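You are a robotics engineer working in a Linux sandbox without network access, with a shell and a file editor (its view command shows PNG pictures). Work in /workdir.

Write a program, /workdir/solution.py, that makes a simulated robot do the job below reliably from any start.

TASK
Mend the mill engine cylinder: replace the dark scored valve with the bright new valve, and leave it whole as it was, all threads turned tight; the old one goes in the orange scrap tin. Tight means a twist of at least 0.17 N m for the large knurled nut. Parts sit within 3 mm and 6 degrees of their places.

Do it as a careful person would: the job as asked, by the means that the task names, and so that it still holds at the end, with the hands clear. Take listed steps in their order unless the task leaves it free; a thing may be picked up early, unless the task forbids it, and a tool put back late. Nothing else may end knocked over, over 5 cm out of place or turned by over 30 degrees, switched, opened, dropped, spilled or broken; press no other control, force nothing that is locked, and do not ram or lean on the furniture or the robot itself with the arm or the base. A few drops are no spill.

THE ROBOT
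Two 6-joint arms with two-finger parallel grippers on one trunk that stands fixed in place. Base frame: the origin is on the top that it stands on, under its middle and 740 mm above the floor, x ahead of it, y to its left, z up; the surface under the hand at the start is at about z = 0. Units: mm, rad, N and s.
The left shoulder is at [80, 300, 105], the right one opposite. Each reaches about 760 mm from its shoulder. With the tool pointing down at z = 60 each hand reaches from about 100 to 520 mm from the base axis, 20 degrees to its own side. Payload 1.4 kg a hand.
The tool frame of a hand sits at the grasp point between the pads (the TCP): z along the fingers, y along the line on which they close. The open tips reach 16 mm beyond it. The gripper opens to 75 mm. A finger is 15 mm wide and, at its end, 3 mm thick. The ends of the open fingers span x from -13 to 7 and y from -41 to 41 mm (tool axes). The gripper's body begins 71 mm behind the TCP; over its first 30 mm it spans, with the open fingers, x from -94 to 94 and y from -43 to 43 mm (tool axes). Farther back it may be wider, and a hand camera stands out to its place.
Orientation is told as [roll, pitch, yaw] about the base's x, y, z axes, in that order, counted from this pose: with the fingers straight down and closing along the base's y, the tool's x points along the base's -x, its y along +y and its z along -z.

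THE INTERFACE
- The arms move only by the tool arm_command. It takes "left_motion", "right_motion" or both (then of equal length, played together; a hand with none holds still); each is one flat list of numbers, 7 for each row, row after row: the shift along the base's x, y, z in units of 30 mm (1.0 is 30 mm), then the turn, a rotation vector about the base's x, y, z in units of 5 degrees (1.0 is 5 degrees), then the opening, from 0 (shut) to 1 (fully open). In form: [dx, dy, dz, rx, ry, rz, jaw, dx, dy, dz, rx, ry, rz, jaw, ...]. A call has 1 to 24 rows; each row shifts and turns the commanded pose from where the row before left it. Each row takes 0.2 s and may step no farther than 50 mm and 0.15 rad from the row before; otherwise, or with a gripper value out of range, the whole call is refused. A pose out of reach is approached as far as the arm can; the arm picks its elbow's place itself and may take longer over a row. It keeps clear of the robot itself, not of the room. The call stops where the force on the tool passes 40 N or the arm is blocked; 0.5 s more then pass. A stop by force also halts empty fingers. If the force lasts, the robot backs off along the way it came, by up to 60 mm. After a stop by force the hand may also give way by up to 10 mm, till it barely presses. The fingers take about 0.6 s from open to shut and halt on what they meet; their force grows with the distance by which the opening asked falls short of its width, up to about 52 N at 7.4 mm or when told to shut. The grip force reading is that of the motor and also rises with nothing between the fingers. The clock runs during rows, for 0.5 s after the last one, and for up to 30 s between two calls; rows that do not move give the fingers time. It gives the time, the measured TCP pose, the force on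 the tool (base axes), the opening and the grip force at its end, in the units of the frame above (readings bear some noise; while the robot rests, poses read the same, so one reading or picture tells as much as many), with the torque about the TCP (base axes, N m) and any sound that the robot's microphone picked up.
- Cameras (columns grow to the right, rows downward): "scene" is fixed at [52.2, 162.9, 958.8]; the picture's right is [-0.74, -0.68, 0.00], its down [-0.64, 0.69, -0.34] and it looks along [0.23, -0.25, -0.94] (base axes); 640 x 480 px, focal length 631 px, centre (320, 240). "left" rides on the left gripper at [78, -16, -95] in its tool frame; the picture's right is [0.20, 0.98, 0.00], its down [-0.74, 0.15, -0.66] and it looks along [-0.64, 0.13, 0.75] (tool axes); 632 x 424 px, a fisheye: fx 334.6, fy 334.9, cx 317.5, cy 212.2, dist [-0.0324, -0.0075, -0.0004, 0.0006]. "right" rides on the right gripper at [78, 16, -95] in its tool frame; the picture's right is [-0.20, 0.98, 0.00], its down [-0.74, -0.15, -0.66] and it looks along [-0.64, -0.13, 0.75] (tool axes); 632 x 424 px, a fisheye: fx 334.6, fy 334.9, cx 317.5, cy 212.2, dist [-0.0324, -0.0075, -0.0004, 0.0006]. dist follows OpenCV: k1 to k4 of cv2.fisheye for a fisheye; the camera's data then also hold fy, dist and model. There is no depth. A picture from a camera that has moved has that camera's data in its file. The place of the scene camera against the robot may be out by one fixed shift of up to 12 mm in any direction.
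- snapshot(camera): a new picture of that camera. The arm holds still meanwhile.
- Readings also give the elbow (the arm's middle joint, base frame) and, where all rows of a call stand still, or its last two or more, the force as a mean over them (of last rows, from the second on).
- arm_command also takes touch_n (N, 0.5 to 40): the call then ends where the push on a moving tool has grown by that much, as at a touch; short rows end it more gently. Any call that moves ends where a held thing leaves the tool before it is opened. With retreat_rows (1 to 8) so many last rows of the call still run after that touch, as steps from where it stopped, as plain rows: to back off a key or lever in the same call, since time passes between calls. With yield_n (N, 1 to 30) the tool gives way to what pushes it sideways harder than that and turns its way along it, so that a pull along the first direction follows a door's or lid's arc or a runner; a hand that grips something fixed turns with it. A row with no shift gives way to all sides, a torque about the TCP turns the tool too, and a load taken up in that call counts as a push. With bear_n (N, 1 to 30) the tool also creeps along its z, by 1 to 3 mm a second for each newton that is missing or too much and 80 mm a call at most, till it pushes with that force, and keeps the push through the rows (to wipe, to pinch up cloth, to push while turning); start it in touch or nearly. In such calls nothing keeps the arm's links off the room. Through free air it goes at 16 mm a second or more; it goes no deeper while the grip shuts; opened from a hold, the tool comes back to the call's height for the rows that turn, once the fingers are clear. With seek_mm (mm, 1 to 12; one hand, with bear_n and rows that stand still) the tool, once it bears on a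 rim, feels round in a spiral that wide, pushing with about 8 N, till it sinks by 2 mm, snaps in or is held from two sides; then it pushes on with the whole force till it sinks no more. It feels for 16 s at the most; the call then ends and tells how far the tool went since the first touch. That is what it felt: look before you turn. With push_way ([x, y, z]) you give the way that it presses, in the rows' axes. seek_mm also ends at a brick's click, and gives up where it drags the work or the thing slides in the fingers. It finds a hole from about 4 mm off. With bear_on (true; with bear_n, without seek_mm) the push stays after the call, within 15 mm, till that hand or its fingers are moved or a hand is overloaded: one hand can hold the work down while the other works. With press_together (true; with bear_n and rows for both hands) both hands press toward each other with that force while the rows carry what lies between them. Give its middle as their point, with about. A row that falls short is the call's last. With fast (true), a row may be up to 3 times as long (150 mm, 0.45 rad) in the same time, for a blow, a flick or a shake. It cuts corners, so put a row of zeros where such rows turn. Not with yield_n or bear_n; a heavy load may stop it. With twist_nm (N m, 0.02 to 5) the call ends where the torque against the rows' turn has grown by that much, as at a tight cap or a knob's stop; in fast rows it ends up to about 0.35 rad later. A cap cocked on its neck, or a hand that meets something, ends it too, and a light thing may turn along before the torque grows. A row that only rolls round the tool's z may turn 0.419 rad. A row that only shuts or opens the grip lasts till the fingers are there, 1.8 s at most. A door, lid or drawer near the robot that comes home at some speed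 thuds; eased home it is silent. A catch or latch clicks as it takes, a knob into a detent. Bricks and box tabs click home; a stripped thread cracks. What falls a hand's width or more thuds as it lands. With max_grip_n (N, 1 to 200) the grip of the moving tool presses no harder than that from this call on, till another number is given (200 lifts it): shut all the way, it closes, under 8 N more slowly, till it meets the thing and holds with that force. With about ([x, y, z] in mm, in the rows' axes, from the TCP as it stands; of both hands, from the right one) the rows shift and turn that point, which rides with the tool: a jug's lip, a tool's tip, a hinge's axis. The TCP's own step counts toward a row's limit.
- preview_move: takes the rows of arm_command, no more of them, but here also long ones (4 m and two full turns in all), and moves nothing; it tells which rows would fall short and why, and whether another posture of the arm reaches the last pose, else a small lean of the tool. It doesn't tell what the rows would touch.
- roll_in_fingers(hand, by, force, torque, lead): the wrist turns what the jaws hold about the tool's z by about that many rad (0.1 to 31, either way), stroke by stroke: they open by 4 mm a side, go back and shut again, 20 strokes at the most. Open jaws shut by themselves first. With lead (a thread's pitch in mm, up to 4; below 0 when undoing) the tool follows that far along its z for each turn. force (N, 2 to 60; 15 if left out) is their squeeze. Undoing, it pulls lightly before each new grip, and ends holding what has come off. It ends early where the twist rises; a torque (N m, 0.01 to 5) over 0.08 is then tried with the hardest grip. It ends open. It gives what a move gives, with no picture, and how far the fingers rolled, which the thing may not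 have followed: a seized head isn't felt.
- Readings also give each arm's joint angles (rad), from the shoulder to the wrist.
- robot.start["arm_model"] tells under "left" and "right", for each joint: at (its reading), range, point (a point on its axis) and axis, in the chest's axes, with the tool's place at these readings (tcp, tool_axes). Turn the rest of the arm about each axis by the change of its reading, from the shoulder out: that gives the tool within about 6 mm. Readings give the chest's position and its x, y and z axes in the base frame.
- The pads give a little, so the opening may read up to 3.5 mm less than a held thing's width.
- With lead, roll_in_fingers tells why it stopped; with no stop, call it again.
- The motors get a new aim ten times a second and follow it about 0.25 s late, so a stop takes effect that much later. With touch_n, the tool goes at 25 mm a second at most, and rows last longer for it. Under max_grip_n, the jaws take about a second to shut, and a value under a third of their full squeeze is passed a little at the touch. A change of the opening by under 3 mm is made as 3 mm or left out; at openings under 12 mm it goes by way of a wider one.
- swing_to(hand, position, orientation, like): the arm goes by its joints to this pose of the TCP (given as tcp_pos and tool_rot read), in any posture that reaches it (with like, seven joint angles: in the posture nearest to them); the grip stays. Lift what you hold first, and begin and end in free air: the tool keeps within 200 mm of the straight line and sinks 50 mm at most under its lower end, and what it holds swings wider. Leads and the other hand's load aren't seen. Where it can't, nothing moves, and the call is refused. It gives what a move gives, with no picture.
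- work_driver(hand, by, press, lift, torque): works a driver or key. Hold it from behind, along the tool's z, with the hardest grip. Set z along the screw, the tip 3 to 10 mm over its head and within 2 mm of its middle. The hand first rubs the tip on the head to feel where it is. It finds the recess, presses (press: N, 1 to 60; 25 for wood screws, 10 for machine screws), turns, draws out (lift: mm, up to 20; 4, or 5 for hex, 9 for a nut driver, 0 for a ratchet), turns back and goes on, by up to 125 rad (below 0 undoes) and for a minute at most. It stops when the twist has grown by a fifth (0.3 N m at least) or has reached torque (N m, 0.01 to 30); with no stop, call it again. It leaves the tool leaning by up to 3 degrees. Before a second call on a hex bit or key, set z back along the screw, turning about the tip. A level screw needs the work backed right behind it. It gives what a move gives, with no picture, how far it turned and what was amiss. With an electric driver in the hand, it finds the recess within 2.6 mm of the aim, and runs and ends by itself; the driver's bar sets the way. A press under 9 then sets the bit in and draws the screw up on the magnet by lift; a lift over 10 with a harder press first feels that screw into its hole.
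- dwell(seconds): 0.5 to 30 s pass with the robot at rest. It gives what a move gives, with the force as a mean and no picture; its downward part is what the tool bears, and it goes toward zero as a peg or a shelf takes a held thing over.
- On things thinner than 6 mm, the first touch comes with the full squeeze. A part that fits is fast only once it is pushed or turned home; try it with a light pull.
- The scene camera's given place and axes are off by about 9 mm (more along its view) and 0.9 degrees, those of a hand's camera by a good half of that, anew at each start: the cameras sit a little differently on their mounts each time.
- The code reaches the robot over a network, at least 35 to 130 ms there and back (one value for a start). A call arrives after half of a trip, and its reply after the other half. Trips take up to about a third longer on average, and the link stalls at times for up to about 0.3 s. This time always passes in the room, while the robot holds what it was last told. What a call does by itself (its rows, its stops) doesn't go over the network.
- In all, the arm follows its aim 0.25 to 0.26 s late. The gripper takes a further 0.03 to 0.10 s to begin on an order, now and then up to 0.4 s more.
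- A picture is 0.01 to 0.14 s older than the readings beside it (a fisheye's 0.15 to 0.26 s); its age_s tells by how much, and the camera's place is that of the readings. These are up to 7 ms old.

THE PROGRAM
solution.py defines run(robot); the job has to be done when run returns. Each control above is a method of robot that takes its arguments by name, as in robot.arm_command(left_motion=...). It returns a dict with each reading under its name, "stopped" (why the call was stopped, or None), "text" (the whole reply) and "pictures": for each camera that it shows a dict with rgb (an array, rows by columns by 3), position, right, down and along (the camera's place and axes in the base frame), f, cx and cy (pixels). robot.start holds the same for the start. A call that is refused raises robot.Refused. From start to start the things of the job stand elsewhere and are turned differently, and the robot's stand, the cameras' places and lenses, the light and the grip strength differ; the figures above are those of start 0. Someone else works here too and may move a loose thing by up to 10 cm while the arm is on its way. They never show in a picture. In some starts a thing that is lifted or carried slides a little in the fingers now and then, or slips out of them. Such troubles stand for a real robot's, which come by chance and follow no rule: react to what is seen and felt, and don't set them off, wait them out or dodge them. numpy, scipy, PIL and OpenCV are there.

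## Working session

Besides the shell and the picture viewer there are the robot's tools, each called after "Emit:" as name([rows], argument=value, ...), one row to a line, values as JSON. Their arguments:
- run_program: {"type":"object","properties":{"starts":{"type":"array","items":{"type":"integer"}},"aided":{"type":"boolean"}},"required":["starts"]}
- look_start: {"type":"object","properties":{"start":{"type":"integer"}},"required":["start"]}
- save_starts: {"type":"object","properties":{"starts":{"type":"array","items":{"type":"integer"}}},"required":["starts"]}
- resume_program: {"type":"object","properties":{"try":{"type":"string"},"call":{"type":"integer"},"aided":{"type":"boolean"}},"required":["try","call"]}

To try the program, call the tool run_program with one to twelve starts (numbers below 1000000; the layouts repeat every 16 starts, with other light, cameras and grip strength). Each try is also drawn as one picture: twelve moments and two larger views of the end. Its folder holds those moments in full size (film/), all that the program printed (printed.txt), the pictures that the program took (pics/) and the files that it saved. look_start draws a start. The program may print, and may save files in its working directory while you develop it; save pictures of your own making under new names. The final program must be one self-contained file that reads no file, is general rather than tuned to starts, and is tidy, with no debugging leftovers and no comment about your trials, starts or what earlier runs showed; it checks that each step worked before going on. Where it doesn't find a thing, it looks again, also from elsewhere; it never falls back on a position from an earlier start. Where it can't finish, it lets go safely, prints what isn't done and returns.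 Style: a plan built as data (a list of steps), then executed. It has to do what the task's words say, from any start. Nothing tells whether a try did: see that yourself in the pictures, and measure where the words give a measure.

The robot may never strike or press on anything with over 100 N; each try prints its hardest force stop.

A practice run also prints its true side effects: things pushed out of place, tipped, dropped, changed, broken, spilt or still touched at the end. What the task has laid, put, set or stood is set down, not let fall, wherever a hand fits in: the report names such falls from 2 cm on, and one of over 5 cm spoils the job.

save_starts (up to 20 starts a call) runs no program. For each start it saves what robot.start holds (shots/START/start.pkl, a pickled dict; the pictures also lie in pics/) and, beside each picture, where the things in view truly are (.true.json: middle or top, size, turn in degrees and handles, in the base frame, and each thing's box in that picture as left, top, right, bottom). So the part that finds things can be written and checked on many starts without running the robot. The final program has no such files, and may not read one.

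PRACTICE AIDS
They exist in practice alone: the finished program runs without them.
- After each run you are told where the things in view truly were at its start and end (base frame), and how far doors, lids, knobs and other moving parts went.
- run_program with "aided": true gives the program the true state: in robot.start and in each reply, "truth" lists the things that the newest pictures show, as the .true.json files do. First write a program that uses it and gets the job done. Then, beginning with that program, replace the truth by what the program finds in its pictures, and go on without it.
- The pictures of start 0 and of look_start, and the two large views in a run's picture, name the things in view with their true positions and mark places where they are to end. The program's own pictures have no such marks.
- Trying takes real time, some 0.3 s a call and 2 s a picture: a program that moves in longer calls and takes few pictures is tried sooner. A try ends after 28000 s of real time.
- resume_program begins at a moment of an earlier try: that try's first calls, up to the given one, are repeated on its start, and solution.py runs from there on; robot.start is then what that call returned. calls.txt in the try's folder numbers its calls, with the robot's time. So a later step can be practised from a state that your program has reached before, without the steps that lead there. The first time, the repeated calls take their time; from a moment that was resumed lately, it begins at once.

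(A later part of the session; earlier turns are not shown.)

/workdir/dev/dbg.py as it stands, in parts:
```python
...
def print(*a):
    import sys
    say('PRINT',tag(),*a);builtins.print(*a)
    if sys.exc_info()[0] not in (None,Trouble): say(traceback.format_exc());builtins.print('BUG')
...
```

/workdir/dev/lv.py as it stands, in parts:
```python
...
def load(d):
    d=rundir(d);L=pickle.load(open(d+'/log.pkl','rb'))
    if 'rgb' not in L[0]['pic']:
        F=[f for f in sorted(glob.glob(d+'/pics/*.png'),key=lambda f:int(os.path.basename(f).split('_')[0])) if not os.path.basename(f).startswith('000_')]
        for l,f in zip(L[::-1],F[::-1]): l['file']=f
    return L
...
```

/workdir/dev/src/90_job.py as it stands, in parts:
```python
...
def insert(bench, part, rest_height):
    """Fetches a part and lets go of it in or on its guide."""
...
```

Emit:
run_program(starts=[320,321,322,325,326,327,328,330,331,332,334,335], aided=false)

```text
start 320: the program ran to its end; ended at 1012 s after 784 calls; force stops 0; side effects: none; picture: runs/031_start320/film.png
truly, at the start (base frame, mm): bright new valve middle [236.0, -209.0, 21.0], turned 66.0 degrees; blue valve chest middle [240.0, 25.0, 92.0], turned -90.0 degrees; bright chest plate middle [240.0, 25.0, 107.0], turned -90.0 degrees; large knurled nut middle [240.0, 54.0, 118.0], turned -90.0 degrees; large knurled nut middle [240.0, -4.0, 118.0], turned -90.0 degrees; orange scrap tin top [315.0, -175.0, 16.0], turned -90.0 degrees; orange scrap tin middle [315.0, -175.0, 23.0], turned -90.0 degrees; yellow duster middle [279.0, 506.0, 13.0], its own corners [[166.0, 430.0, 1.0], [383.0, 436.0, 1.0], [379.0, 591.0, 1.0], [178.0, 590.0, 1.0]], 40% lying open; valve leaflet middle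 [565.0, 66.0, 133.0], turned -85.0 degrees; valve repair board middle [295.0, 25.0, 6.0], turned -90.0 degrees; blue mill cylinder middle [240.0, 25.0, 68.0], turned -90.0 degrees
truly, at the end (base frame, mm): blue valve chest middle [240.0, 26.0, 92.0], turned -90.0 degrees; bright chest plate middle [240.0, 26.0, 107.0], turned -90.0 degrees; large knurled nut middle [240.0, 54.0, 118.0], turned -104.0 degrees; large knurled nut middle [240.0, -4.0, 118.0], turned -114.0 degrees; dark scored valve middle [318.0, -178.0, 25.0], turned -61.0 degrees; orange scrap tin top [315.0, -175.0, 16.0], turned -90.0 degrees; orange scrap tin middle [315.0, -175.0, 23.0], turned -90.0 degrees; yellow duster middle [279.0, 506.0, 13.0], its own corners [[166.0, 430.0, 1.0], [383.0, 436.0, 1.0], [379.0, 591.0, 1.0], [178.0, 590.0, 1.0]], 40% lying open; blue mill cylinder middle [240.0, 25.0, 68.0], turned -90.0 degrees
screw_on: the front nut slipped out of the fingers
The cylinder is mended.

start 321: the program ran to its end; ended at 825 s after 688 calls; force stops 0; side effects: none; picture: runs/031_start321/film.png
truly, at the start (base frame, mm): bright new valve middle [191.0, -72.0, 21.0], turned -36.0 degrees; blue valve chest middle [240.0, 125.0, 92.0], turned -90.0 degrees; bright chest plate middle [240.0, 125.0, 107.0], turned -90.0 degrees; large knurled nut middle [240.0, 154.0, 118.0], turned -90.0 degrees; large knurled nut middle [240.0, 96.0, 118.0], turned -90.0 degrees; orange scrap tin top [315.0, -75.0, 16.0], turned -90.0 degrees; valve repair board middle [295.0, 125.0, 6.0], turned -90.0 degrees; valve leaflet middle [556.0, 118.0, 133.0], turned -88.0 degrees; blue mill cylinder middle [240.0, 125.0, 68.0], turned -90.0 degrees; orange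 scrap tin middle [315.0, -75.0, 23.0], turned -90.0 degrees; yellow duster middle [279.0, 606.0, 13.0], its own corners [[166.0, 530.0, 1.0], [383.0, 536.0, 1.0], [379.0, 691.0, 1.0], [178.0, 690.0, 1.0]], 40% lying open
truly, at the end (base frame, mm): blue valve chest middle [240.0, 125.0, 92.0], turned -90.0 degrees; bright chest plate middle [240.0, 125.0, 107.0], turned -90.0 degrees; large knurled nut middle [240.0, 154.0, 118.0], turned -109.0 degrees; large knurled nut middle [240.0, 96.0, 118.0], turned -106.0 degrees; dark scored valve middle [318.0, -77.0, 25.0], turned -55.0 degrees; orange scrap tin top [315.0, -75.0, 16.0], turned -90.0 degrees; blue mill cylinder middle [240.0, 125.0, 68.0], turned -90.0 degrees; valve repair board middle [295.0, 125.0, 6.0], turned -90.0 degrees; orange scrap tin middle [315.0, -75.0, 23.0], turned -90.0 degrees
The cylinder is mended.

start 322: the program ran to its end; ended at 960 s after 743 calls; force stops 0; side effects: none; picture: runs/031_start322/film.png
truly, at the start (base frame, mm): bright new valve middle [234.0, -60.0, 21.0], turned -56.0 degrees; blue valve chest middle [290.0, 75.0, 92.0], turned -90.0 degrees; bright chest plate middle [290.0, 75.0, 107.0], turned -90.0 degrees; large knurled nut middle [290.0, 104.0, 118.0], turned -90.0 degrees; large knurled nut middle [290.0, 46.0, 118.0], turned -90.0 degrees; orange scrap tin top [365.0, -125.0, 16.0], turned -90.0 degrees; orange scrap tin middle [365.0, -125.0, 23.0], turned -90.0 degrees; valve repair board middle [345.0, 75.0, 6.0], turned -90.0 degrees; blue mill cylinder middle [290.0, 75.0, 68.0], turned -90.0 degrees; yellow duster middle [329.0, 556.0, 13.0], its own corners [[216.0, 480.0, 1.0], [433.0, 486.0, 1.0],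 [429.0, 641.0, 1.0], [228.0, 640.0, 1.0]], 40% lying open; valve leaflet middle [609.0, 77.0, 133.0], turned -90.0 degrees
truly, at the end (base frame, mm): blue valve chest middle [290.0, 75.0, 92.0], turned -90.0 degrees; bright chest plate middle [290.0, 76.0, 107.0], turned -90.0 degrees; large knurled nut middle [290.0, 104.0, 118.0], turned -108.0 degrees; large knurled nut middle [290.0, 46.0, 118.0], turned -109.0 degrees; dark scored valve middle [369.0, -127.0, 25.0], turned -55.0 degrees; orange scrap tin top [365.0, -125.0, 16.0], turned -90.0 degrees; blue mill cylinder middle [290.0, 75.0, 68.0], turned -90.0 degrees; orange scrap tin middle [365.0, -125.0, 23.0], turned -90.0 degrees; valve repair board middle [345.0, 75.0, 6.0], turned -90.0 degrees
put_back: the chest is not where it should be
The cylinder is mended.

start 325: the program ran to its end; ended at 942 s after 757 calls; force stops 0; side effects: none; picture: runs/031_start325/film.png
truly, at the start (base frame, mm): bright new valve middle [197.0, -118.0, 11.0], turned 110.0 degrees; blue valve chest middle [290.0, 75.0, 92.0], turned -90.0 degrees; bright chest plate middle [290.0, 75.0, 107.0], turned -90.0 degrees; large knurled nut middle [290.0, 104.0, 118.0], turned -90.0 degrees; large knurled nut middle [290.0, 46.0, 118.0], turned -90.0 degrees; orange scrap tin top [365.0, -125.0, 16.0], turned -90.0 degrees; orange scrap tin middle [365.0, -125.0, 23.0], turned -90.0 degrees; valve repair board middle [345.0, 75.0, 6.0], turned -90.0 degrees; blue mill cylinder middle [290.0, 75.0, 68.0], turned -90.0 degrees; yellow duster middle [329.0, 556.0, 13.0], its own corners [[216.0, 480.0, 1.0], [433.0, 486.0, 1.0], [429.0, 641.0, 1.0], [228.0, 640.0, 1.0]], 40% lying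 open; valve leaflet middle [613.0, 42.0, 133.0], turned -94.0 degrees
truly, at the end (base frame, mm): blue valve chest middle [290.0, 76.0, 92.0], turned -90.0 degrees; bright chest plate middle [290.0, 75.0, 107.0], turned -90.0 degrees; large knurled nut middle [290.0, 104.0, 118.0], turned -108.0 degrees; large knurled nut middle [290.0, 46.0, 118.0], turned -108.0 degrees; dark scored valve middle [367.0, -127.0, 25.0], turned -54.0 degrees; orange scrap tin top [365.0, -125.0, 16.0], turned -90.0 degrees; blue mill cylinder middle [290.0, 75.0, 68.0], turned -90.0 degrees; orange scrap tin middle [365.0, -125.0, 23.0], turned -90.0 degrees; valve repair board middle [345.0, 75.0, 6.0], turned -90.0 degrees; yellow duster middle [329.0, 556.0, 13.0], its own corners [[216.0, 480.0, 1.0], [433.0, 486.0, 1.0], [429.0, 641.0, 1.0], [228.0, 640.0, 1.0]], 40% lying open
The cylinder is mended.

start 326: the program ran to its end; ended at 919 s after 750 calls; force stops 0; side effects: none; picture: runs/031_start326/film.png
truly, at the start (base frame, mm): bright new valve middle [239.0, -67.0, 21.0], turned 142.0 degrees; blue valve chest middle [290.0, 75.0, 92.0], turned -90.0 degrees; bright chest plate middle [290.0, 75.0, 107.0], turned -90.0 degrees; large knurled nut middle [290.0, 104.0, 118.0], turned -90.0 degrees; large knurled nut middle [290.0, 46.0, 118.0], turned -90.0 degrees; orange scrap tin top [365.0, -125.0, 16.0], turned -90.0 degrees; orange scrap tin middle [365.0, -125.0, 23.0], turned -90.0 degrees; valve repair board middle [345.0, 75.0, 6.0], turned -90.0 degrees; blue mill cylinder middle [290.0, 75.0, 68.0], turned -90.0 degrees; yellow duster middle [329.0, 556.0, 13.0], its own corners [[216.0, 480.0, 1.0], [433.0, 486.0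, 1.0], [429.0, 641.0, 1.0], [228.0, 640.0, 1.0]], 40% lying open; valve leaflet middle [612.0, 23.0, 133.0], turned -88.0 degrees
truly, at the end (base frame, mm): blue valve chest middle [290.0, 76.0, 92.0], turned -90.0 degrees; bright chest plate middle [290.0, 76.0, 107.0], turned -90.0 degrees; large knurled nut middle [290.0, 104.0, 118.0], turned -111.0 degrees; large knurled nut middle [290.0, 46.0, 118.0], turned -80.0 degrees; dark scored valve middle [364.0, -127.0, 25.0], turned 35.0 degrees; orange scrap tin top [365.0, -125.0, 16.0], turned -90.0 degrees; orange scrap tin middle [365.0, -125.0, 23.0], turned -90.0 degrees; blue mill cylinder middle [290.0, 75.0, 68.0], turned -90.0 degrees; valve repair board middle [345.0, 75.0, 6.0], turned -90.0 degrees; yellow duster middle [329.0, 556.0, 13.0], its own corners [[216.0, 480.0, 1.0], [433.0, 486.0, 1.0], [429.0, 641.0, 1.0], [228.0, 640.0, 1.0]], 40% lying open
scrap: the old valve slipped out of the fingers
The cylinder is mended.

start 327: the program ran to its end; ended at 1015 s after 815 calls; force stops 0; side effects: none; picture: runs/031_start327/film.png
truly, at the start (base frame, mm): bright new valve middle [181.0, -44.0, 9.0], turned 11.0 degrees; blue valve chest middle [290.0, 75.0, 92.0], turned -90.0 degrees; bright chest plate middle [290.0, 75.0, 107.0], turned -90.0 degrees; large knurled nut middle [290.0, 104.0, 118.0], turned -90.0 degrees; large knurled nut middle [290.0, 46.0, 118.0], turned -90.0 degrees; orange scrap tin top [365.0, -125.0, 16.0], turned -90.0 degrees; orange scrap tin middle [365.0, -125.0, 23.0], turned -90.0 degrees; valve repair board middle [345.0, 75.0, 6.0], turned -90.0 degrees; blue mill cylinder middle [290.0, 75.0, 68.0], turned -90.0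 degrees; yellow duster middle [329.0, 556.0, 13.0], its own corners [[216.0, 480.0, 1.0], [433.0, 486.0, 1.0], [429.0, 641.0, 1.0], [228.0, 640.0, 1.0]], 40% lying open; valve leaflet middle [615.0, 51.0, 133.0], turned -86.0 degrees
truly, at the end (base frame, mm): blue valve chest middle [290.0, 75.0, 92.0], turned -90.0 degrees; bright chest plate middle [290.0, 75.0, 107.0], turned -90.0 degrees; large knurled nut middle [290.0, 104.0, 118.0], turned -114.0 degrees; large knurled nut middle [290.0, 46.0, 118.0], turned -116.0 degrees; dark scored valve middle [367.0, -127.0, 25.0], turned -54.0 degrees; orange scrap tin top [365.0, -125.0, 16.0], turned -90.0 degrees; blue mill cylinder middle [290.0, 75.0, 68.0], turned -90.0 degrees; orange scrap tin middle [365.0, -125.0, 23.0], turned -90.0 degrees; valve repair board middle [345.0, 75.0, 6.0], turned -90.0 degrees; yellow duster middle [329.0, 556.0, 13.0], its own corners [[216.0, 480.0, 1.0], [433.0, 486.0, 1.0], [429.0, 641.0, 1.0], [228.0, 640.0, 1.0]], 40% lying open
The cylinder is mended.

start 328: the program ran to its end; ended at 897 s after 745 calls; force stops 0; side effects: none; picture: runs/031_start328/film.png
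truly, at the start (base frame, mm): bright new valve middle [192.0, -10.0, 9.0], turned 102.0 degrees; blue valve chest middle [290.0, 75.0, 92.0], turned -90.0 degrees; bright chest plate middle [290.0, 75.0, 107.0], turned -90.0 degrees; large knurled nut middle [290.0, 104.0, 118.0], turned -90.0 degrees; large knurled nut middle [290.0, 46.0, 118.0], turned -90.0 degrees; orange scrap tin top [365.0, -125.0, 16.0], turned -90.0 degrees; orange scrap tin middle [365.0, -125.0, 23.0], turned -90.0 degrees; valve repair board middle [345.0, 75.0, 6.0], turned -90.0 degrees; blue mill cylinder middle [290.0, 75.0, 68.0], turned -90.0 degrees; yellow duster middle [329.0, 556.0, 13.0], its own corners [[216.0, 480.0, 1.0], [433.0, 486.0, 1.0], [429.0, 641.0, 1.0], [228.0, 640.0, 1.0]], 40% lying open; valve leaflet middle [624.0, 67.0, 133.0], turned -92.0 degrees
truly, at the end (base frame, mm): blue valve chest middle [290.0, 75.0, 92.0], turned -90.0 degrees; bright chest plate middle [290.0, 75.0, 107.0], turned -90.0 degrees; large knurled nut middle [290.0, 104.0, 118.0], turned -110.0 degrees; large knurled nut middle [290.0, 46.0, 118.0], turned -108.0 degrees; dark scored valve middle [367.0, -131.0, 25.0], turned -54.0 degrees; orange scrap tin top [365.0, -125.0, 16.0], turned -90.0 degrees; blue mill cylinder middle [290.0, 75.0, 68.0], turned -90.0 degrees; orange scrap tin middle [365.0, -125.0, 23.0], turned -90.0 degrees; yellow duster middle [329.0, 556.0, 13.0], its own corners [[216.0, 480.0, 1.0], [433.0, 486.0, 1.0], [429.0, 641.0, 1.0], [228.0, 640.0, 1.0]], 40% lying open; valve repair board middle [345.0, 75.0, 6.0], turned -90.0 degrees
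put_back: the plate has slid in the fingers
The cylinder is mended.

start 330: the program ran to its end; ended at 901 s after 751 calls; force stops 0; side effects: none; picture: runs/031_start330/film.png
truly, at the start (base frame, mm): bright new valve middle [243.0, 16.0, 21.0], turned 50.0 degrees; blue valve chest middle [290.0, 125.0, 92.0], turned -90.0 degrees; bright chest plate middle [290.0, 125.0, 107.0], turned -90.0 degrees; large knurled nut middle [290.0, 154.0, 118.0], turned -90.0 degrees; large knurled nut middle [290.0, 96.0, 118.0], turned -90.0 degrees; orange scrap tin top [365.0, -75.0, 16.0], turned -90.0 degrees; valve repair board middle [345.0, 125.0, 6.0], turned -90.0 degrees; blue mill cylinder middle [290.0, 125.0, 68.0], turned -90.0 degrees; valve leaflet middle [611.0, 170.0, 133.0], turned -95.0 degrees; orange scrap tin middle [365.0, -75.0, 23.0], turned -90.0 degrees; yellow duster middle [329.0, 606.0, 13.0], its own corners [[216.0, 530.0, 1.0], [433.0, 536.0, 1.0], [429.0, 691.0, 1.0], [228.0, 690.0, 1.0]], 40% lying open
truly, at the end (base frame, mm): blue valve chest middle [290.0, 126.0, 92.0], turned -90.0 degrees; bright chest plate middle [290.0, 126.0, 107.0], turned -90.0 degrees; large knurled nut middle [290.0, 154.0, 118.0], turned -130.0 degrees; large knurled nut middle [290.0, 96.0, 118.0], turned -109.0 degrees; dark scored valve middle [369.0, -80.0, 25.0], turned -51.0 degrees; orange scrap tin top [365.0, -75.0, 16.0], turned -90.0 degrees; blue mill cylinder middle [290.0, 125.0, 68.0], turned -90.0 degrees; valve repair board middle [345.0, 125.0, 6.0], turned -90.0 degrees; orange scrap tin middle [365.0, -75.0, 23.0], turned -90.0 degrees
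The cylinder is mended.

start 331: the program ran to its end; ended at 949 s after 775 calls; force stops 0; side effects: none; picture: runs/031_start331/film.png
truly, at the start (base frame, mm): bright new valve middle [130.0, -130.0, 21.0], turned -99.0 degrees; blue valve chest middle [190.0, 25.0, 92.0], turned -90.0 degrees; bright chest plate middle [190.0, 25.0, 107.0], turned -90.0 degrees; large knurled nut middle [190.0, 54.0, 118.0], turned -90.0 degrees; large knurled nut middle [190.0, -4.0, 118.0], turned -90.0 degrees; orange scrap tin top [265.0, -175.0, 16.0], turned -90.0 degrees; orange scrap tin middle [265.0, -175.0, 23.0], turned -90.0 degrees; valve leaflet middle [512.0, 64.0, 133.0], turned -87.0 degrees; yellow duster middle [229.0, 506.0, 13.0], its own corners [[116.0, 430.0, 1.0], [333.0, 436.0, 1.0], [329.0, 591.0, 1.0], [128.0, 590.0, 1.0]], 40% lying open; valve repair board middle [245.0, 25.0, 6.0], turned -90.0 degrees; blue mill cylinder middle [190.0, 25.0, 68.0], turned -90.0 degrees
truly, at the end (base frame, mm): blue valve chest middle [190.0, 25.0, 92.0], turned -90.0 degrees; dark scored valve middle [273.0, -180.0, 25.0], turned -67.0 degrees; orange scrap tin top [265.0, -175.0, 16.0], turned -90.0 degrees; orange scrap tin middle [265.0, -175.0, 23.0], turned -90.0 degrees; yellow duster middle [229.0, 506.0, 13.0], its own corners [[116.0, 430.0, 1.0], [333.0, 436.0, 1.0], [329.0, 591.0, 1.0], [128.0, 590.0, 1.0]], 40% lying open; blue mill cylinder middle [190.0, 25.0, 68.0], turned -90.0 degrees
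take_off: the chest slipped out of the fingers
put_back: the chest is not where it should be
screw_on: the front nut slipped out of the fingers
The cylinder is mended.

start 332: the program ran to its end; ended at 1019 s after 863 calls; force stops 0; side effects: none; picture: runs/031_start332/film.png
truly, at the start (base frame, mm): bright new valve middle [222.0, -71.0, 21.0], turned -17.0 degrees; blue valve chest middle [290.0, 75.0, 92.0], turned -90.0 degrees; bright chest plate middle [290.0, 75.0, 107.0], turned -90.0 degrees; large knurled nut middle [290.0, 104.0, 118.0], turned -90.0 degrees; large knurled nut middle [290.0, 46.0, 118.0], turned -90.0 degrees; orange scrap tin top [365.0, -125.0, 16.0], turned -90.0 degrees; orange scrap tin middle [365.0, -125.0, 23.0], turned -90.0 degrees; valve repair board middle [345.0, 75.0, 6.0], turned -90.0 degrees; blue mill cylinder middle [290.0, 75.0, 68.0], turned -90.0 degrees; valve leaflet middle [618.0, 111.0, 133.0], turned -89.0 degrees; yellow duster middle [329.0, 556.0, 13.0], its own corners [[216.0, 480.0, 1.0], [433.0, 486.0, 1.0], [429.0, 641.0, 1.0], [228.0, 640.0, 1.0]], 40% lying open
truly, at the end (base frame, mm): blue valve chest middle [290.0, 76.0, 92.0], turned -90.0 degrees; bright chest plate middle [290.0, 75.0, 107.0], turned -90.0 degrees; large knurled nut middle [290.0, 104.0, 118.0], turned -104.0 degrees; large knurled nut middle [290.0, 46.0, 118.0], turned -108.0 degrees; dark scored valve middle [368.0, -133.0, 25.0], turned -55.0 degrees; orange scrap tin top [365.0, -125.0, 16.0], turned -90.0 degrees; blue mill cylinder middle [290.0, 75.0, 68.0], turned -90.0 degrees; orange scrap tin middle [365.0, -125.0, 23.0], turned -90.0 degrees; yellow duster middle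 [329.0, 556.0, 13.0], its own corners [[216.0, 480.0, 1.0], [433.0, 486.0, 1.0], [429.0, 641.0, 1.0], [228.0, 640.0, 1.0]], 40% lying open; valve repair board middle [345.0, 75.0, 6.0], turned -90.0 degrees
take_off: the chest slipped out of the fingers
put_back: the chest slipped out of the fingers
The cylinder is mended.

start 334: the program ran to its end; ended at 880 s after 745 calls; force stops 0; side effects: none; picture: runs/031_start334/film.png
truly, at the start (base frame, mm): bright new valve middle [228.0, -97.0, 21.0], turned 62.0 degrees; blue valve chest middle [290.0, 125.0, 92.0], turned -90.0 degrees; bright chest plate middle [290.0, 125.0, 107.0], turned -90.0 degrees; large knurled nut middle [290.0, 154.0, 118.0], turned -90.0 degrees; large knurled nut middle [290.0, 96.0, 118.0], turned -90.0 degrees; orange scrap tin top [356.0, -26.0, 16.0], turned -3.0 degrees; valve repair board middle [345.0, 125.0, 6.0], turned -90.0 degrees; blue mill cylinder middle [290.0, 125.0, 68.0], turned -90.0 degrees; valve leaflet middle [610.0, 139.0, 133.0], turned -88.0 degrees; orange scrap tin middle [356.0, -26.0, 23.0], turned -3.0 degrees; yellow duster middle [329.0, 606.0, 13.0], its own corners [[216.0, 530.0, 1.0], [433.0, 536.0, 1.0], [429.0, 691.0, 1.0], [228.0, 690.0, 1.0]], 40% lying open
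truly, at the end (base frame, mm): blue valve chest middle [290.0, 125.0, 92.0], turned -91.0 degrees; bright chest plate middle [290.0, 125.0, 107.0], turned -91.0 degrees; large knurled nut middle [290.0, 154.0, 118.0], turned -80.0 degrees; large knurled nut middle [290.0, 96.0, 118.0], turned -112.0 degrees; dark scored valve middle [360.0, -27.0, 25.0], turned -46.0 degrees; orange scrap tin top [356.0, -26.0, 16.0], turned -3.0 degrees; blue mill cylinder middle [290.0, 125.0, 68.0], turned -90.0 degrees; valve repair board middle [345.0, 125.0, 6.0], turned -90.0 degrees
The cylinder is mended.

start 335: the program ran to its end; ended at 864 s after 745 calls; force stops 0; side effects: none; picture: runs/031_start335/film.png
truly, at the start (base frame, mm): bright new valve middle [129.0, 16.0, 9.0], turned -61.0 degrees; blue valve chest middle [240.0, 175.0, 92.0], turned -90.0 degrees; bright chest plate middle [240.0, 175.0, 107.0], turned -90.0 degrees; large knurled nut middle [240.0, 204.0, 118.0], turned -90.0 degrees; large knurled nut middle [240.0, 146.0, 118.0], turned -90.0 degrees; orange scrap tin top [315.0, -25.0, 16.0], turned -90.0 degrees; valve leaflet middle [554.0, 300.0, 133.0], turned -88.0 degrees; valve repair board middle [295.0, 175.0, 6.0], turned -90.0 degrees; blue mill cylinder middle [240.0, 175.0, 68.0], turned -90.0 degrees; orange scrap tin middle [315.0, -25.0, 23.0], turned -90.0 degrees; yellow duster middle [279.0, 656.0, 13.0], its own corners [[166.0, 580.0, 1.0], [383.0, 586.0, 1.0], [379.0, 741.0, 1.0], [178.0, 740.0, 1.0]], 40% lying open
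truly, at the end (base frame, mm): blue valve chest middle [240.0, 176.0, 92.0], turned -90.0 degrees; bright chest plate middle [240.0, 175.0, 107.0], turned -90.0 degrees; large knurled nut middle [240.0, 204.0, 118.0], turned -78.0 degrees; large knurled nut middle [240.0, 146.0, 118.0], turned -108.0 degrees; dark scored valve middle [318.0, -28.0, 25.0], turned -50.0 degrees; orange scrap tin top [315.0, -25.0, 16.0], turned -90.0 degrees; blue mill cylinder middle [240.0, 175.0, 68.0], turned -90.0 degrees; valve repair board middle [295.0, 175.0, 6.0], turned -90.0 degrees; valve leaflet middle [554.0, 300.0, 133.0], turned -88.0 degrees
The cylinder is mended.
```

```bash
cd /workdir; ls runs/031_start331; ls runs/031_start331/pics | tail -12; tail -25 runs/031_start331/calls.txt | cut -c1-220
```

```text
calls.txt
film
film.png
pics
printed.txt
solution.py
801_left.json
801_left.png
821_left.json
821_left.png
824_left.json
824_left.png
826_left.json
826_left.png
828_left.json
828_left.png
830_left.json
830_left.png
751 913.2 s arm_command
752 913.9 s arm_command
753 914.7 s arm_command
754 915.5 s arm_command
755 916.3 s arm_command
756 917.0 s arm_command
757 917.8 s arm_command
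758 918.6 s arm_command
759 919.3 s arm_command
760 920.1 s arm_command
761 920.9 s arm_command
762 921.9 s arm_command
763 923.1 s arm_command
764 924.5 s arm_command
765 924.6 s snapshot
766 925.6 s arm_command
767 928.6 s arm_command
768 928.7 s snapshot
769 933.1 s arm_command
770 933.2 s snapshot
771 937.8 s arm_command
772 937.9 s snapshot
773 942.3 s arm_command
774 942.4 s snapshot
775 948.8 s arm_command
```

View /workdir/runs/031_start331/film.png

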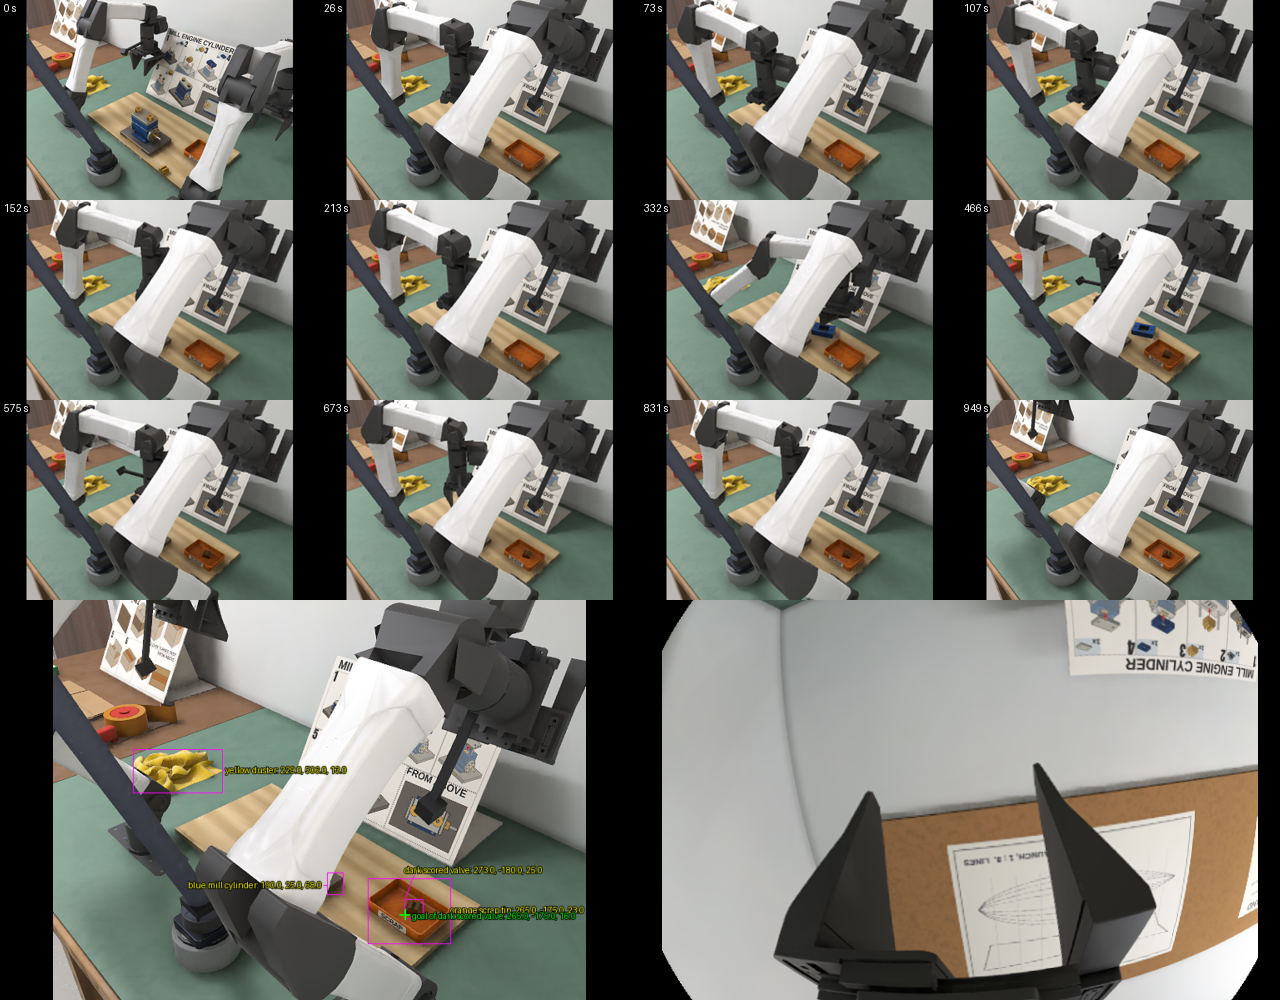

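```bash
cd /workdir; cat > dev/endpics.py <<'E'
import sys,glob,json,re,os,numpy as np,cv2
pre=sys.argv[1]
sys.path.insert(0,'/workdir/dev')
runs=sorted(glob.glob(f'/workdir/runs/{pre}_*'))
cyl={0:(240,25),1:(240,125),10:(290,125),14:(290,125),11:(190,25),15:(240,175)}
def proj(j,p):
    P=np.array(p)-np.array(j['position']);v=np.array([P@j['right'],P@j['down'],P@j['along']])
    th=np.arctan2(np.hypot(v[0],v[1]),v[2]);r=np.hypot(v[0],v[1])+1e-9
    return j['cx']+j['f']*th*v[0]/r,j['cy']+j['f']*th*v[1]/r,np.linalg.norm(v)
tiles=[]
for r in runs:
    n=int(r.split('start')[1]);c=cyl.get(n%16,(290,75))
    fs=sorted(glob.glob(r+'/pics/*_left.json'),key=lambda f:int(os.path.basename(f).split('_')[0]))
    best=None
    for f in fs[::-1]:
        j=json.load(open(f));u,v,d=proj(j,(*c,112))
        if 150<u<480 and 90<v<300 and d<190: best=(f,u,v);break
    im=cv2.imread(best[0].replace('.json','.png'));u,v=int(best[1]),int(best[2])
    u=int(np.clip(u,200,432));v=int(np.clip(v,150,274))
    t=im[v-150:v+150,u-200:u+200].copy()
    cv2.putText(t,f"{n} {os.path.basename(best[0])[:-5]}/{os.path.basename(fs[-1])[:3]}",(4,16),0,0.55,(0,255,255),2)
    tiles.append(t)
while len(tiles)%4: tiles.append(tiles[0]*0)
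cv2.imwrite('/tmp/end.png',np.vstack([np.hstack(tiles[i:i+4]) for i in range(0,len(tiles),4)]))
E
python dev/endpics.py 031; head -c 600 runs/031_start331/pics/801_left.json
```

```text
{"position": [114.9, 17.5, 231.8], "right": [0.2399, 0.9704, -0.0262], "down": [0.7591, -0.1707, 0.6282], "along": [0.6051, -0.1707, -0.7776], "f": 334.6, "cx": 317.5, "cy": 212.2, "fy": 334.9, "dist": [-0.0324, -0.0075, -0.0004, 0.0006], "model": "fisheye", "age_s": 0.181}
```

View /tmp/end.png

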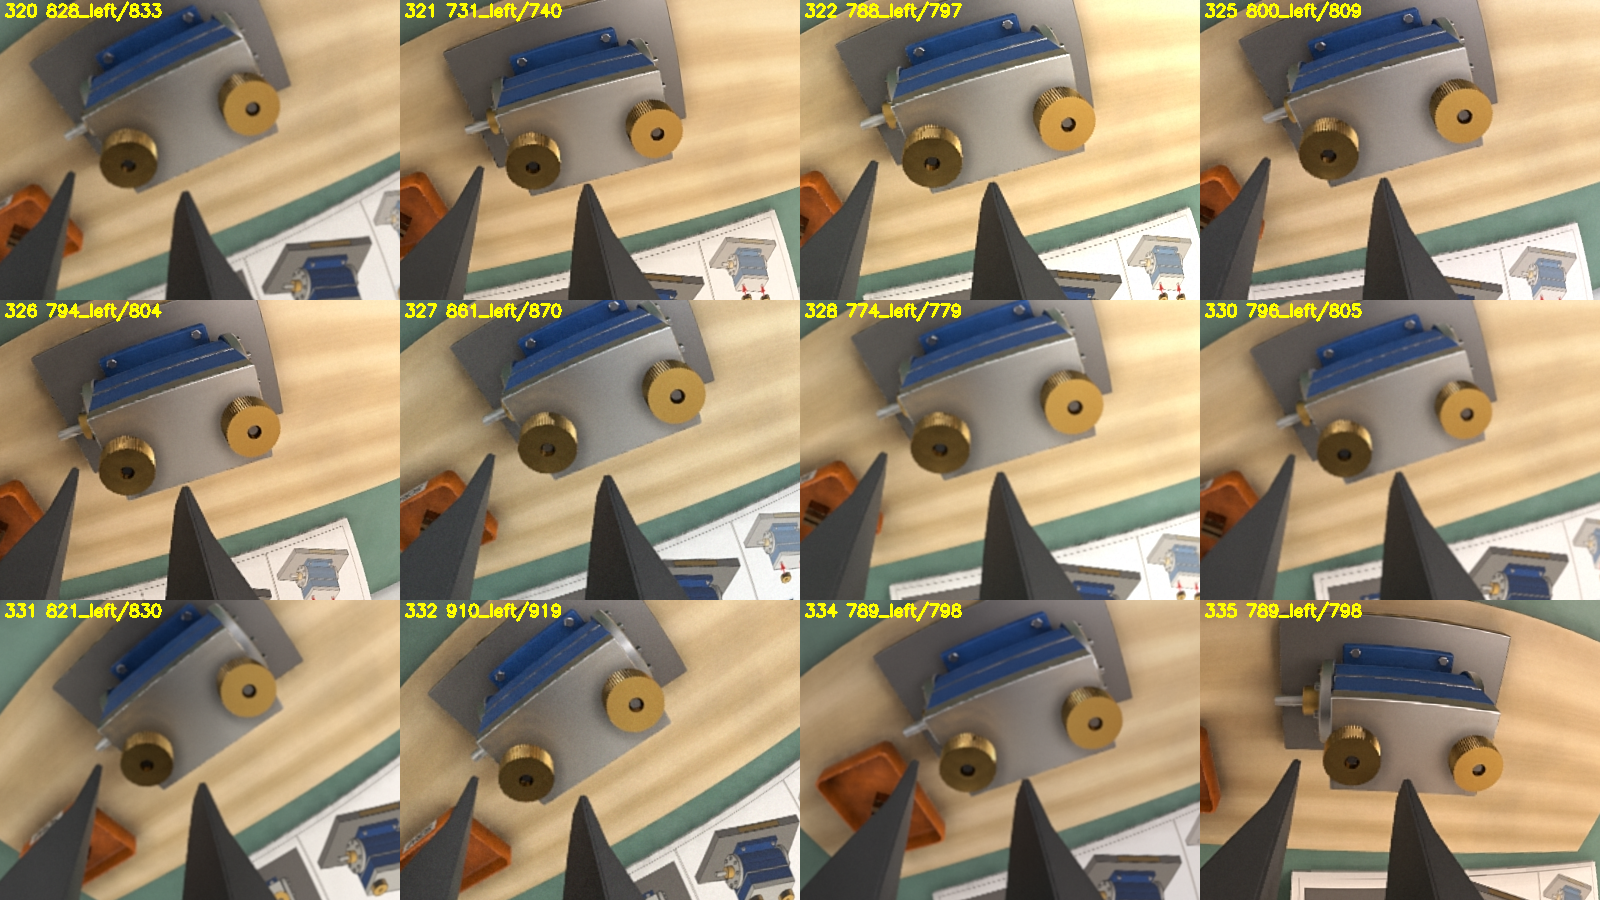

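```bash
cd /workdir; grep -n -E "valve|PORT_FACE|SEAT" dev/src/60_things.py | head -30; cat > dev/valvepics.py <<'E'
import sys,glob,json,re,os,numpy as np,cv2
pre=sys.argv[1]
runs=sorted(glob.glob(f'/workdir/runs/{pre}_*'))
cyl={0:(240,25),1:(240,125),10:(290,125),14:(290,125),11:(190,25),15:(240,175)}
def proj(j,p):
    P=np.array(p)-np.array(j['position']);v=np.array([P@j['right'],P@j['down'],P@j['along']])
    th=np.arctan2(np.hypot(v[0],v[1]),v[2]);r=np.hypot(v[0],v[1])+1e-9
    return j['cx']+j['f']*th*v[0]/r,j['cy']+j['f']*th*v[1]/r,np.linalg.norm(v)
tiles=[]
for r in runs:
    n=int(r.split('start')[1]);c=cyl.get(n%16,(290,75))
    fs=sorted(glob.glob(r+'/pics/*_left.json'),key=lambda f:int(os.path.basename(f).split('_')[0]))
    js=[json.load(open(f)) for f in fs]
    # second view of seating_error: hand at z=150 over the cylinder, turned by 90 degrees from the picture before
    picks=[]
    for k in range(1,len(fs)):
        a,b=js[k-1],js[k]
        ya,yb=[np.arctan2(j['right'][1],j['right'][0]) for j in (a,b)]
        dy=(yb-ya+np.pi)%(2*np.pi)-np.pi
        ua,va,da=proj(a,(*c,90));ub,vb,db=proj(b,(*c,90))
        if abs(dy-np.pi/2)<0.3 and da<190 and db<215 and k>len(fs)*0.3 and int(os.path.basename(fs[k]).split('_')[0])-int(os.path.basename(fs[k-1]).split('_')[0])<=4:
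            picks.append((fs[k],ub,vb))
    print(n,[os.path.basename(p[0]) for p in picks])
    for best in (picks+picks[-1:]*2)[:2]:
        im=cv2.imread(best[0].replace('.json','.png'));u,v=int(best[1]),int(best[2])
        u=int(np.clip(u,100,532));v=int(np.clip(v,100,324))
        t=cv2.resize(im[v-100:v+100,u-100:u+100],(260,260),interpolation=cv2.INTER_CUBIC)
        cv2.putText(t,f"{n} {os.path.basename(best[0])[:-5]}",(4,16),0,0.55,(0,255,255),2)
        tiles.append(t)
while len(tiles)%6: tiles.append(tiles[0]*0)
cv2.imwrite('/tmp/valve.png',np.vstack([np.hstack(tiles[i:i+6]) for i in range(0,len(tiles),6)]))
E
python dev/valvepics.py 031
```

```text
4:# Places are told in the cylinder's frame: its origin is on the table under the valve, x points to the piston rod.
6:BOARD_TOP, PORT_FACE, STUD_TOP, STUD_X = 12.0, 82.0, 123.0, 29.0
9:SEAT_RIM = ((-15, -14, PORT_FACE), (15, 14, 86.6))
44:    shape = Shape().box(*BASE_PLATE).join(Shape(6).box(*BOARD)).oblong(39, 25, PORT_FACE)
45:    shape.solid(list(itertools.product((-39, 39), (-25, 25), (26, PORT_FACE))))
46:    shape.solid(list(itertools.product(*zip(*SEAT_RIM))))
50:        shape.rod((STUD_X * side, 0, PORT_FACE), 2.7, STUD_TOP - PORT_FACE, ends=())
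72:def valve_shape():
126:    parts += [Part(name, valve_shape(), (12, 11, 8.5), colour, (z, -z, x, y), (0, 0, 90.5), 14.5, 95.0)
127:              for name, colour in (("old valve", is_bronze), ("new valve", is_brass))]
129:    parts["new valve"].frame, parts["new valve"].fitted, parts["new valve"].sure = None, False, False
320 ['309_left.json', '386_left.json', '428_left.json', '479_left.json', '532_left.json', '833_left.json']
321 ['364_left.json', '401_left.json', '443_left.json', '460_left.json', '610_left.json', '740_left.json']
322 ['289_left.json', '318_left.json', '364_left.json', '461_left.json', '505_left.json', '793_left.json', '797_left.json']
325 ['292_left.json', '360_left.json', '389_left.json', '426_left.json', '474_left.json', '805_left.json', '809_left.json']
326 ['300_left.json', '349_left.json', '385_left.json', '428_left.json', '484_left.json', '800_left.json', '804_left.json']
327 ['311_left.json', '439_left.json', '483_left.json', '522_left.json', '866_left.json', '870_left.json']
328 ['294_left.json', '324_left.json', '365_left.json', '403_left.json', '475_left.json', '633_left.json', '779_left.json']
330 ['330_left.json', '363_left.json', '412_left.json', '458_left.json', '805_left.json']
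331 ['307_left.json', '311_left.json', '419_left.json', '432_left.json', '436_left.json', '477_left.json', '519_left.json', '826_left.json', '830_left.json']
332 ['338_left.json', '421_left.json', '442_left.json', '520_left.json', '574_left.json', '915_left.json', '919_left.json']
334 ['308_left.json', '388_left.json', '436_left.json', '481_left.json', '498_left.json', '794_left.json', '798_left.json']
335 ['382_left.json', '422_left.json', '456_left.json']
```

View /tmp/valve.png

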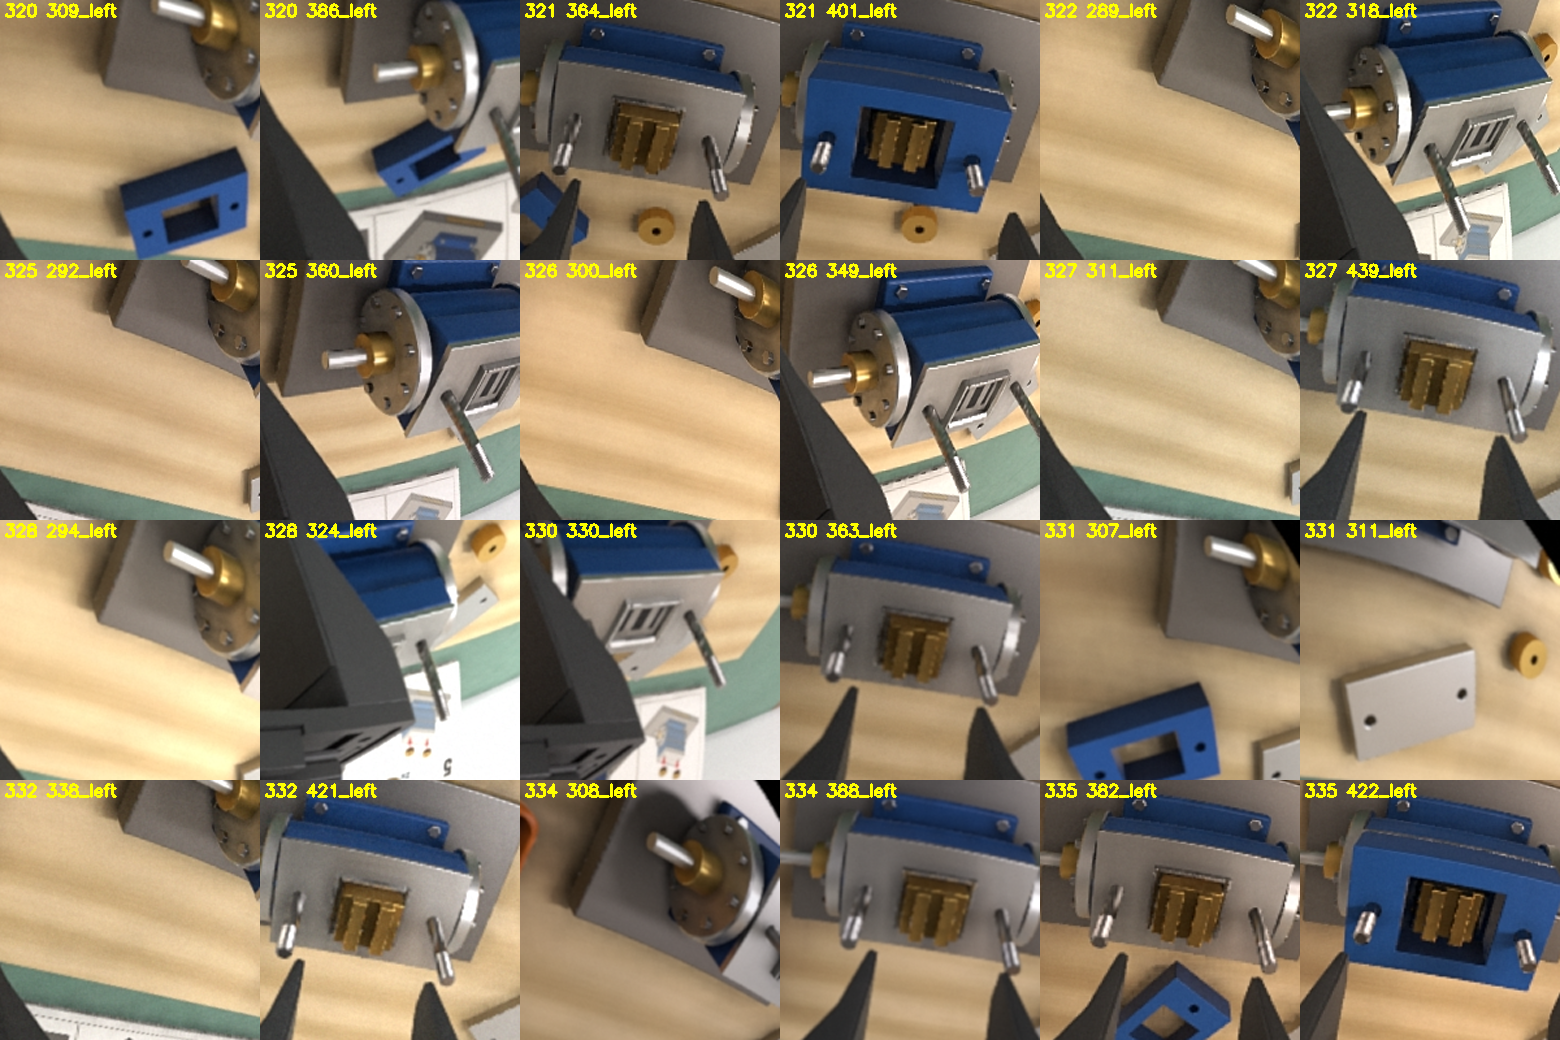

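```bash
cd /workdir; sed -i 's/if abs(dy-np.pi\/2)<0.3 and da<190/if abs(ub-317)<110 and abs(vb-212)<110 and abs(dy-np.pi\/2)<0.3 and da<190/' dev/valvepics.py; python dev/valvepics.py 031
```

```text
320 ['428_left.json', '479_left.json', '532_left.json']
321 ['364_left.json', '401_left.json', '443_left.json', '610_left.json']
322 ['364_left.json', '461_left.json', '505_left.json']
325 ['389_left.json', '426_left.json', '474_left.json']
326 ['385_left.json', '428_left.json', '484_left.json']
327 ['439_left.json', '483_left.json', '522_left.json']
328 ['365_left.json', '403_left.json', '475_left.json', '633_left.json']
330 ['363_left.json', '412_left.json', '458_left.json']
331 ['419_left.json', '477_left.json', '519_left.json']
332 ['421_left.json', '442_left.json', '520_left.json', '574_left.json']
334 ['388_left.json', '436_left.json', '481_left.json']
335 ['382_left.json', '422_left.json', '456_left.json']
```

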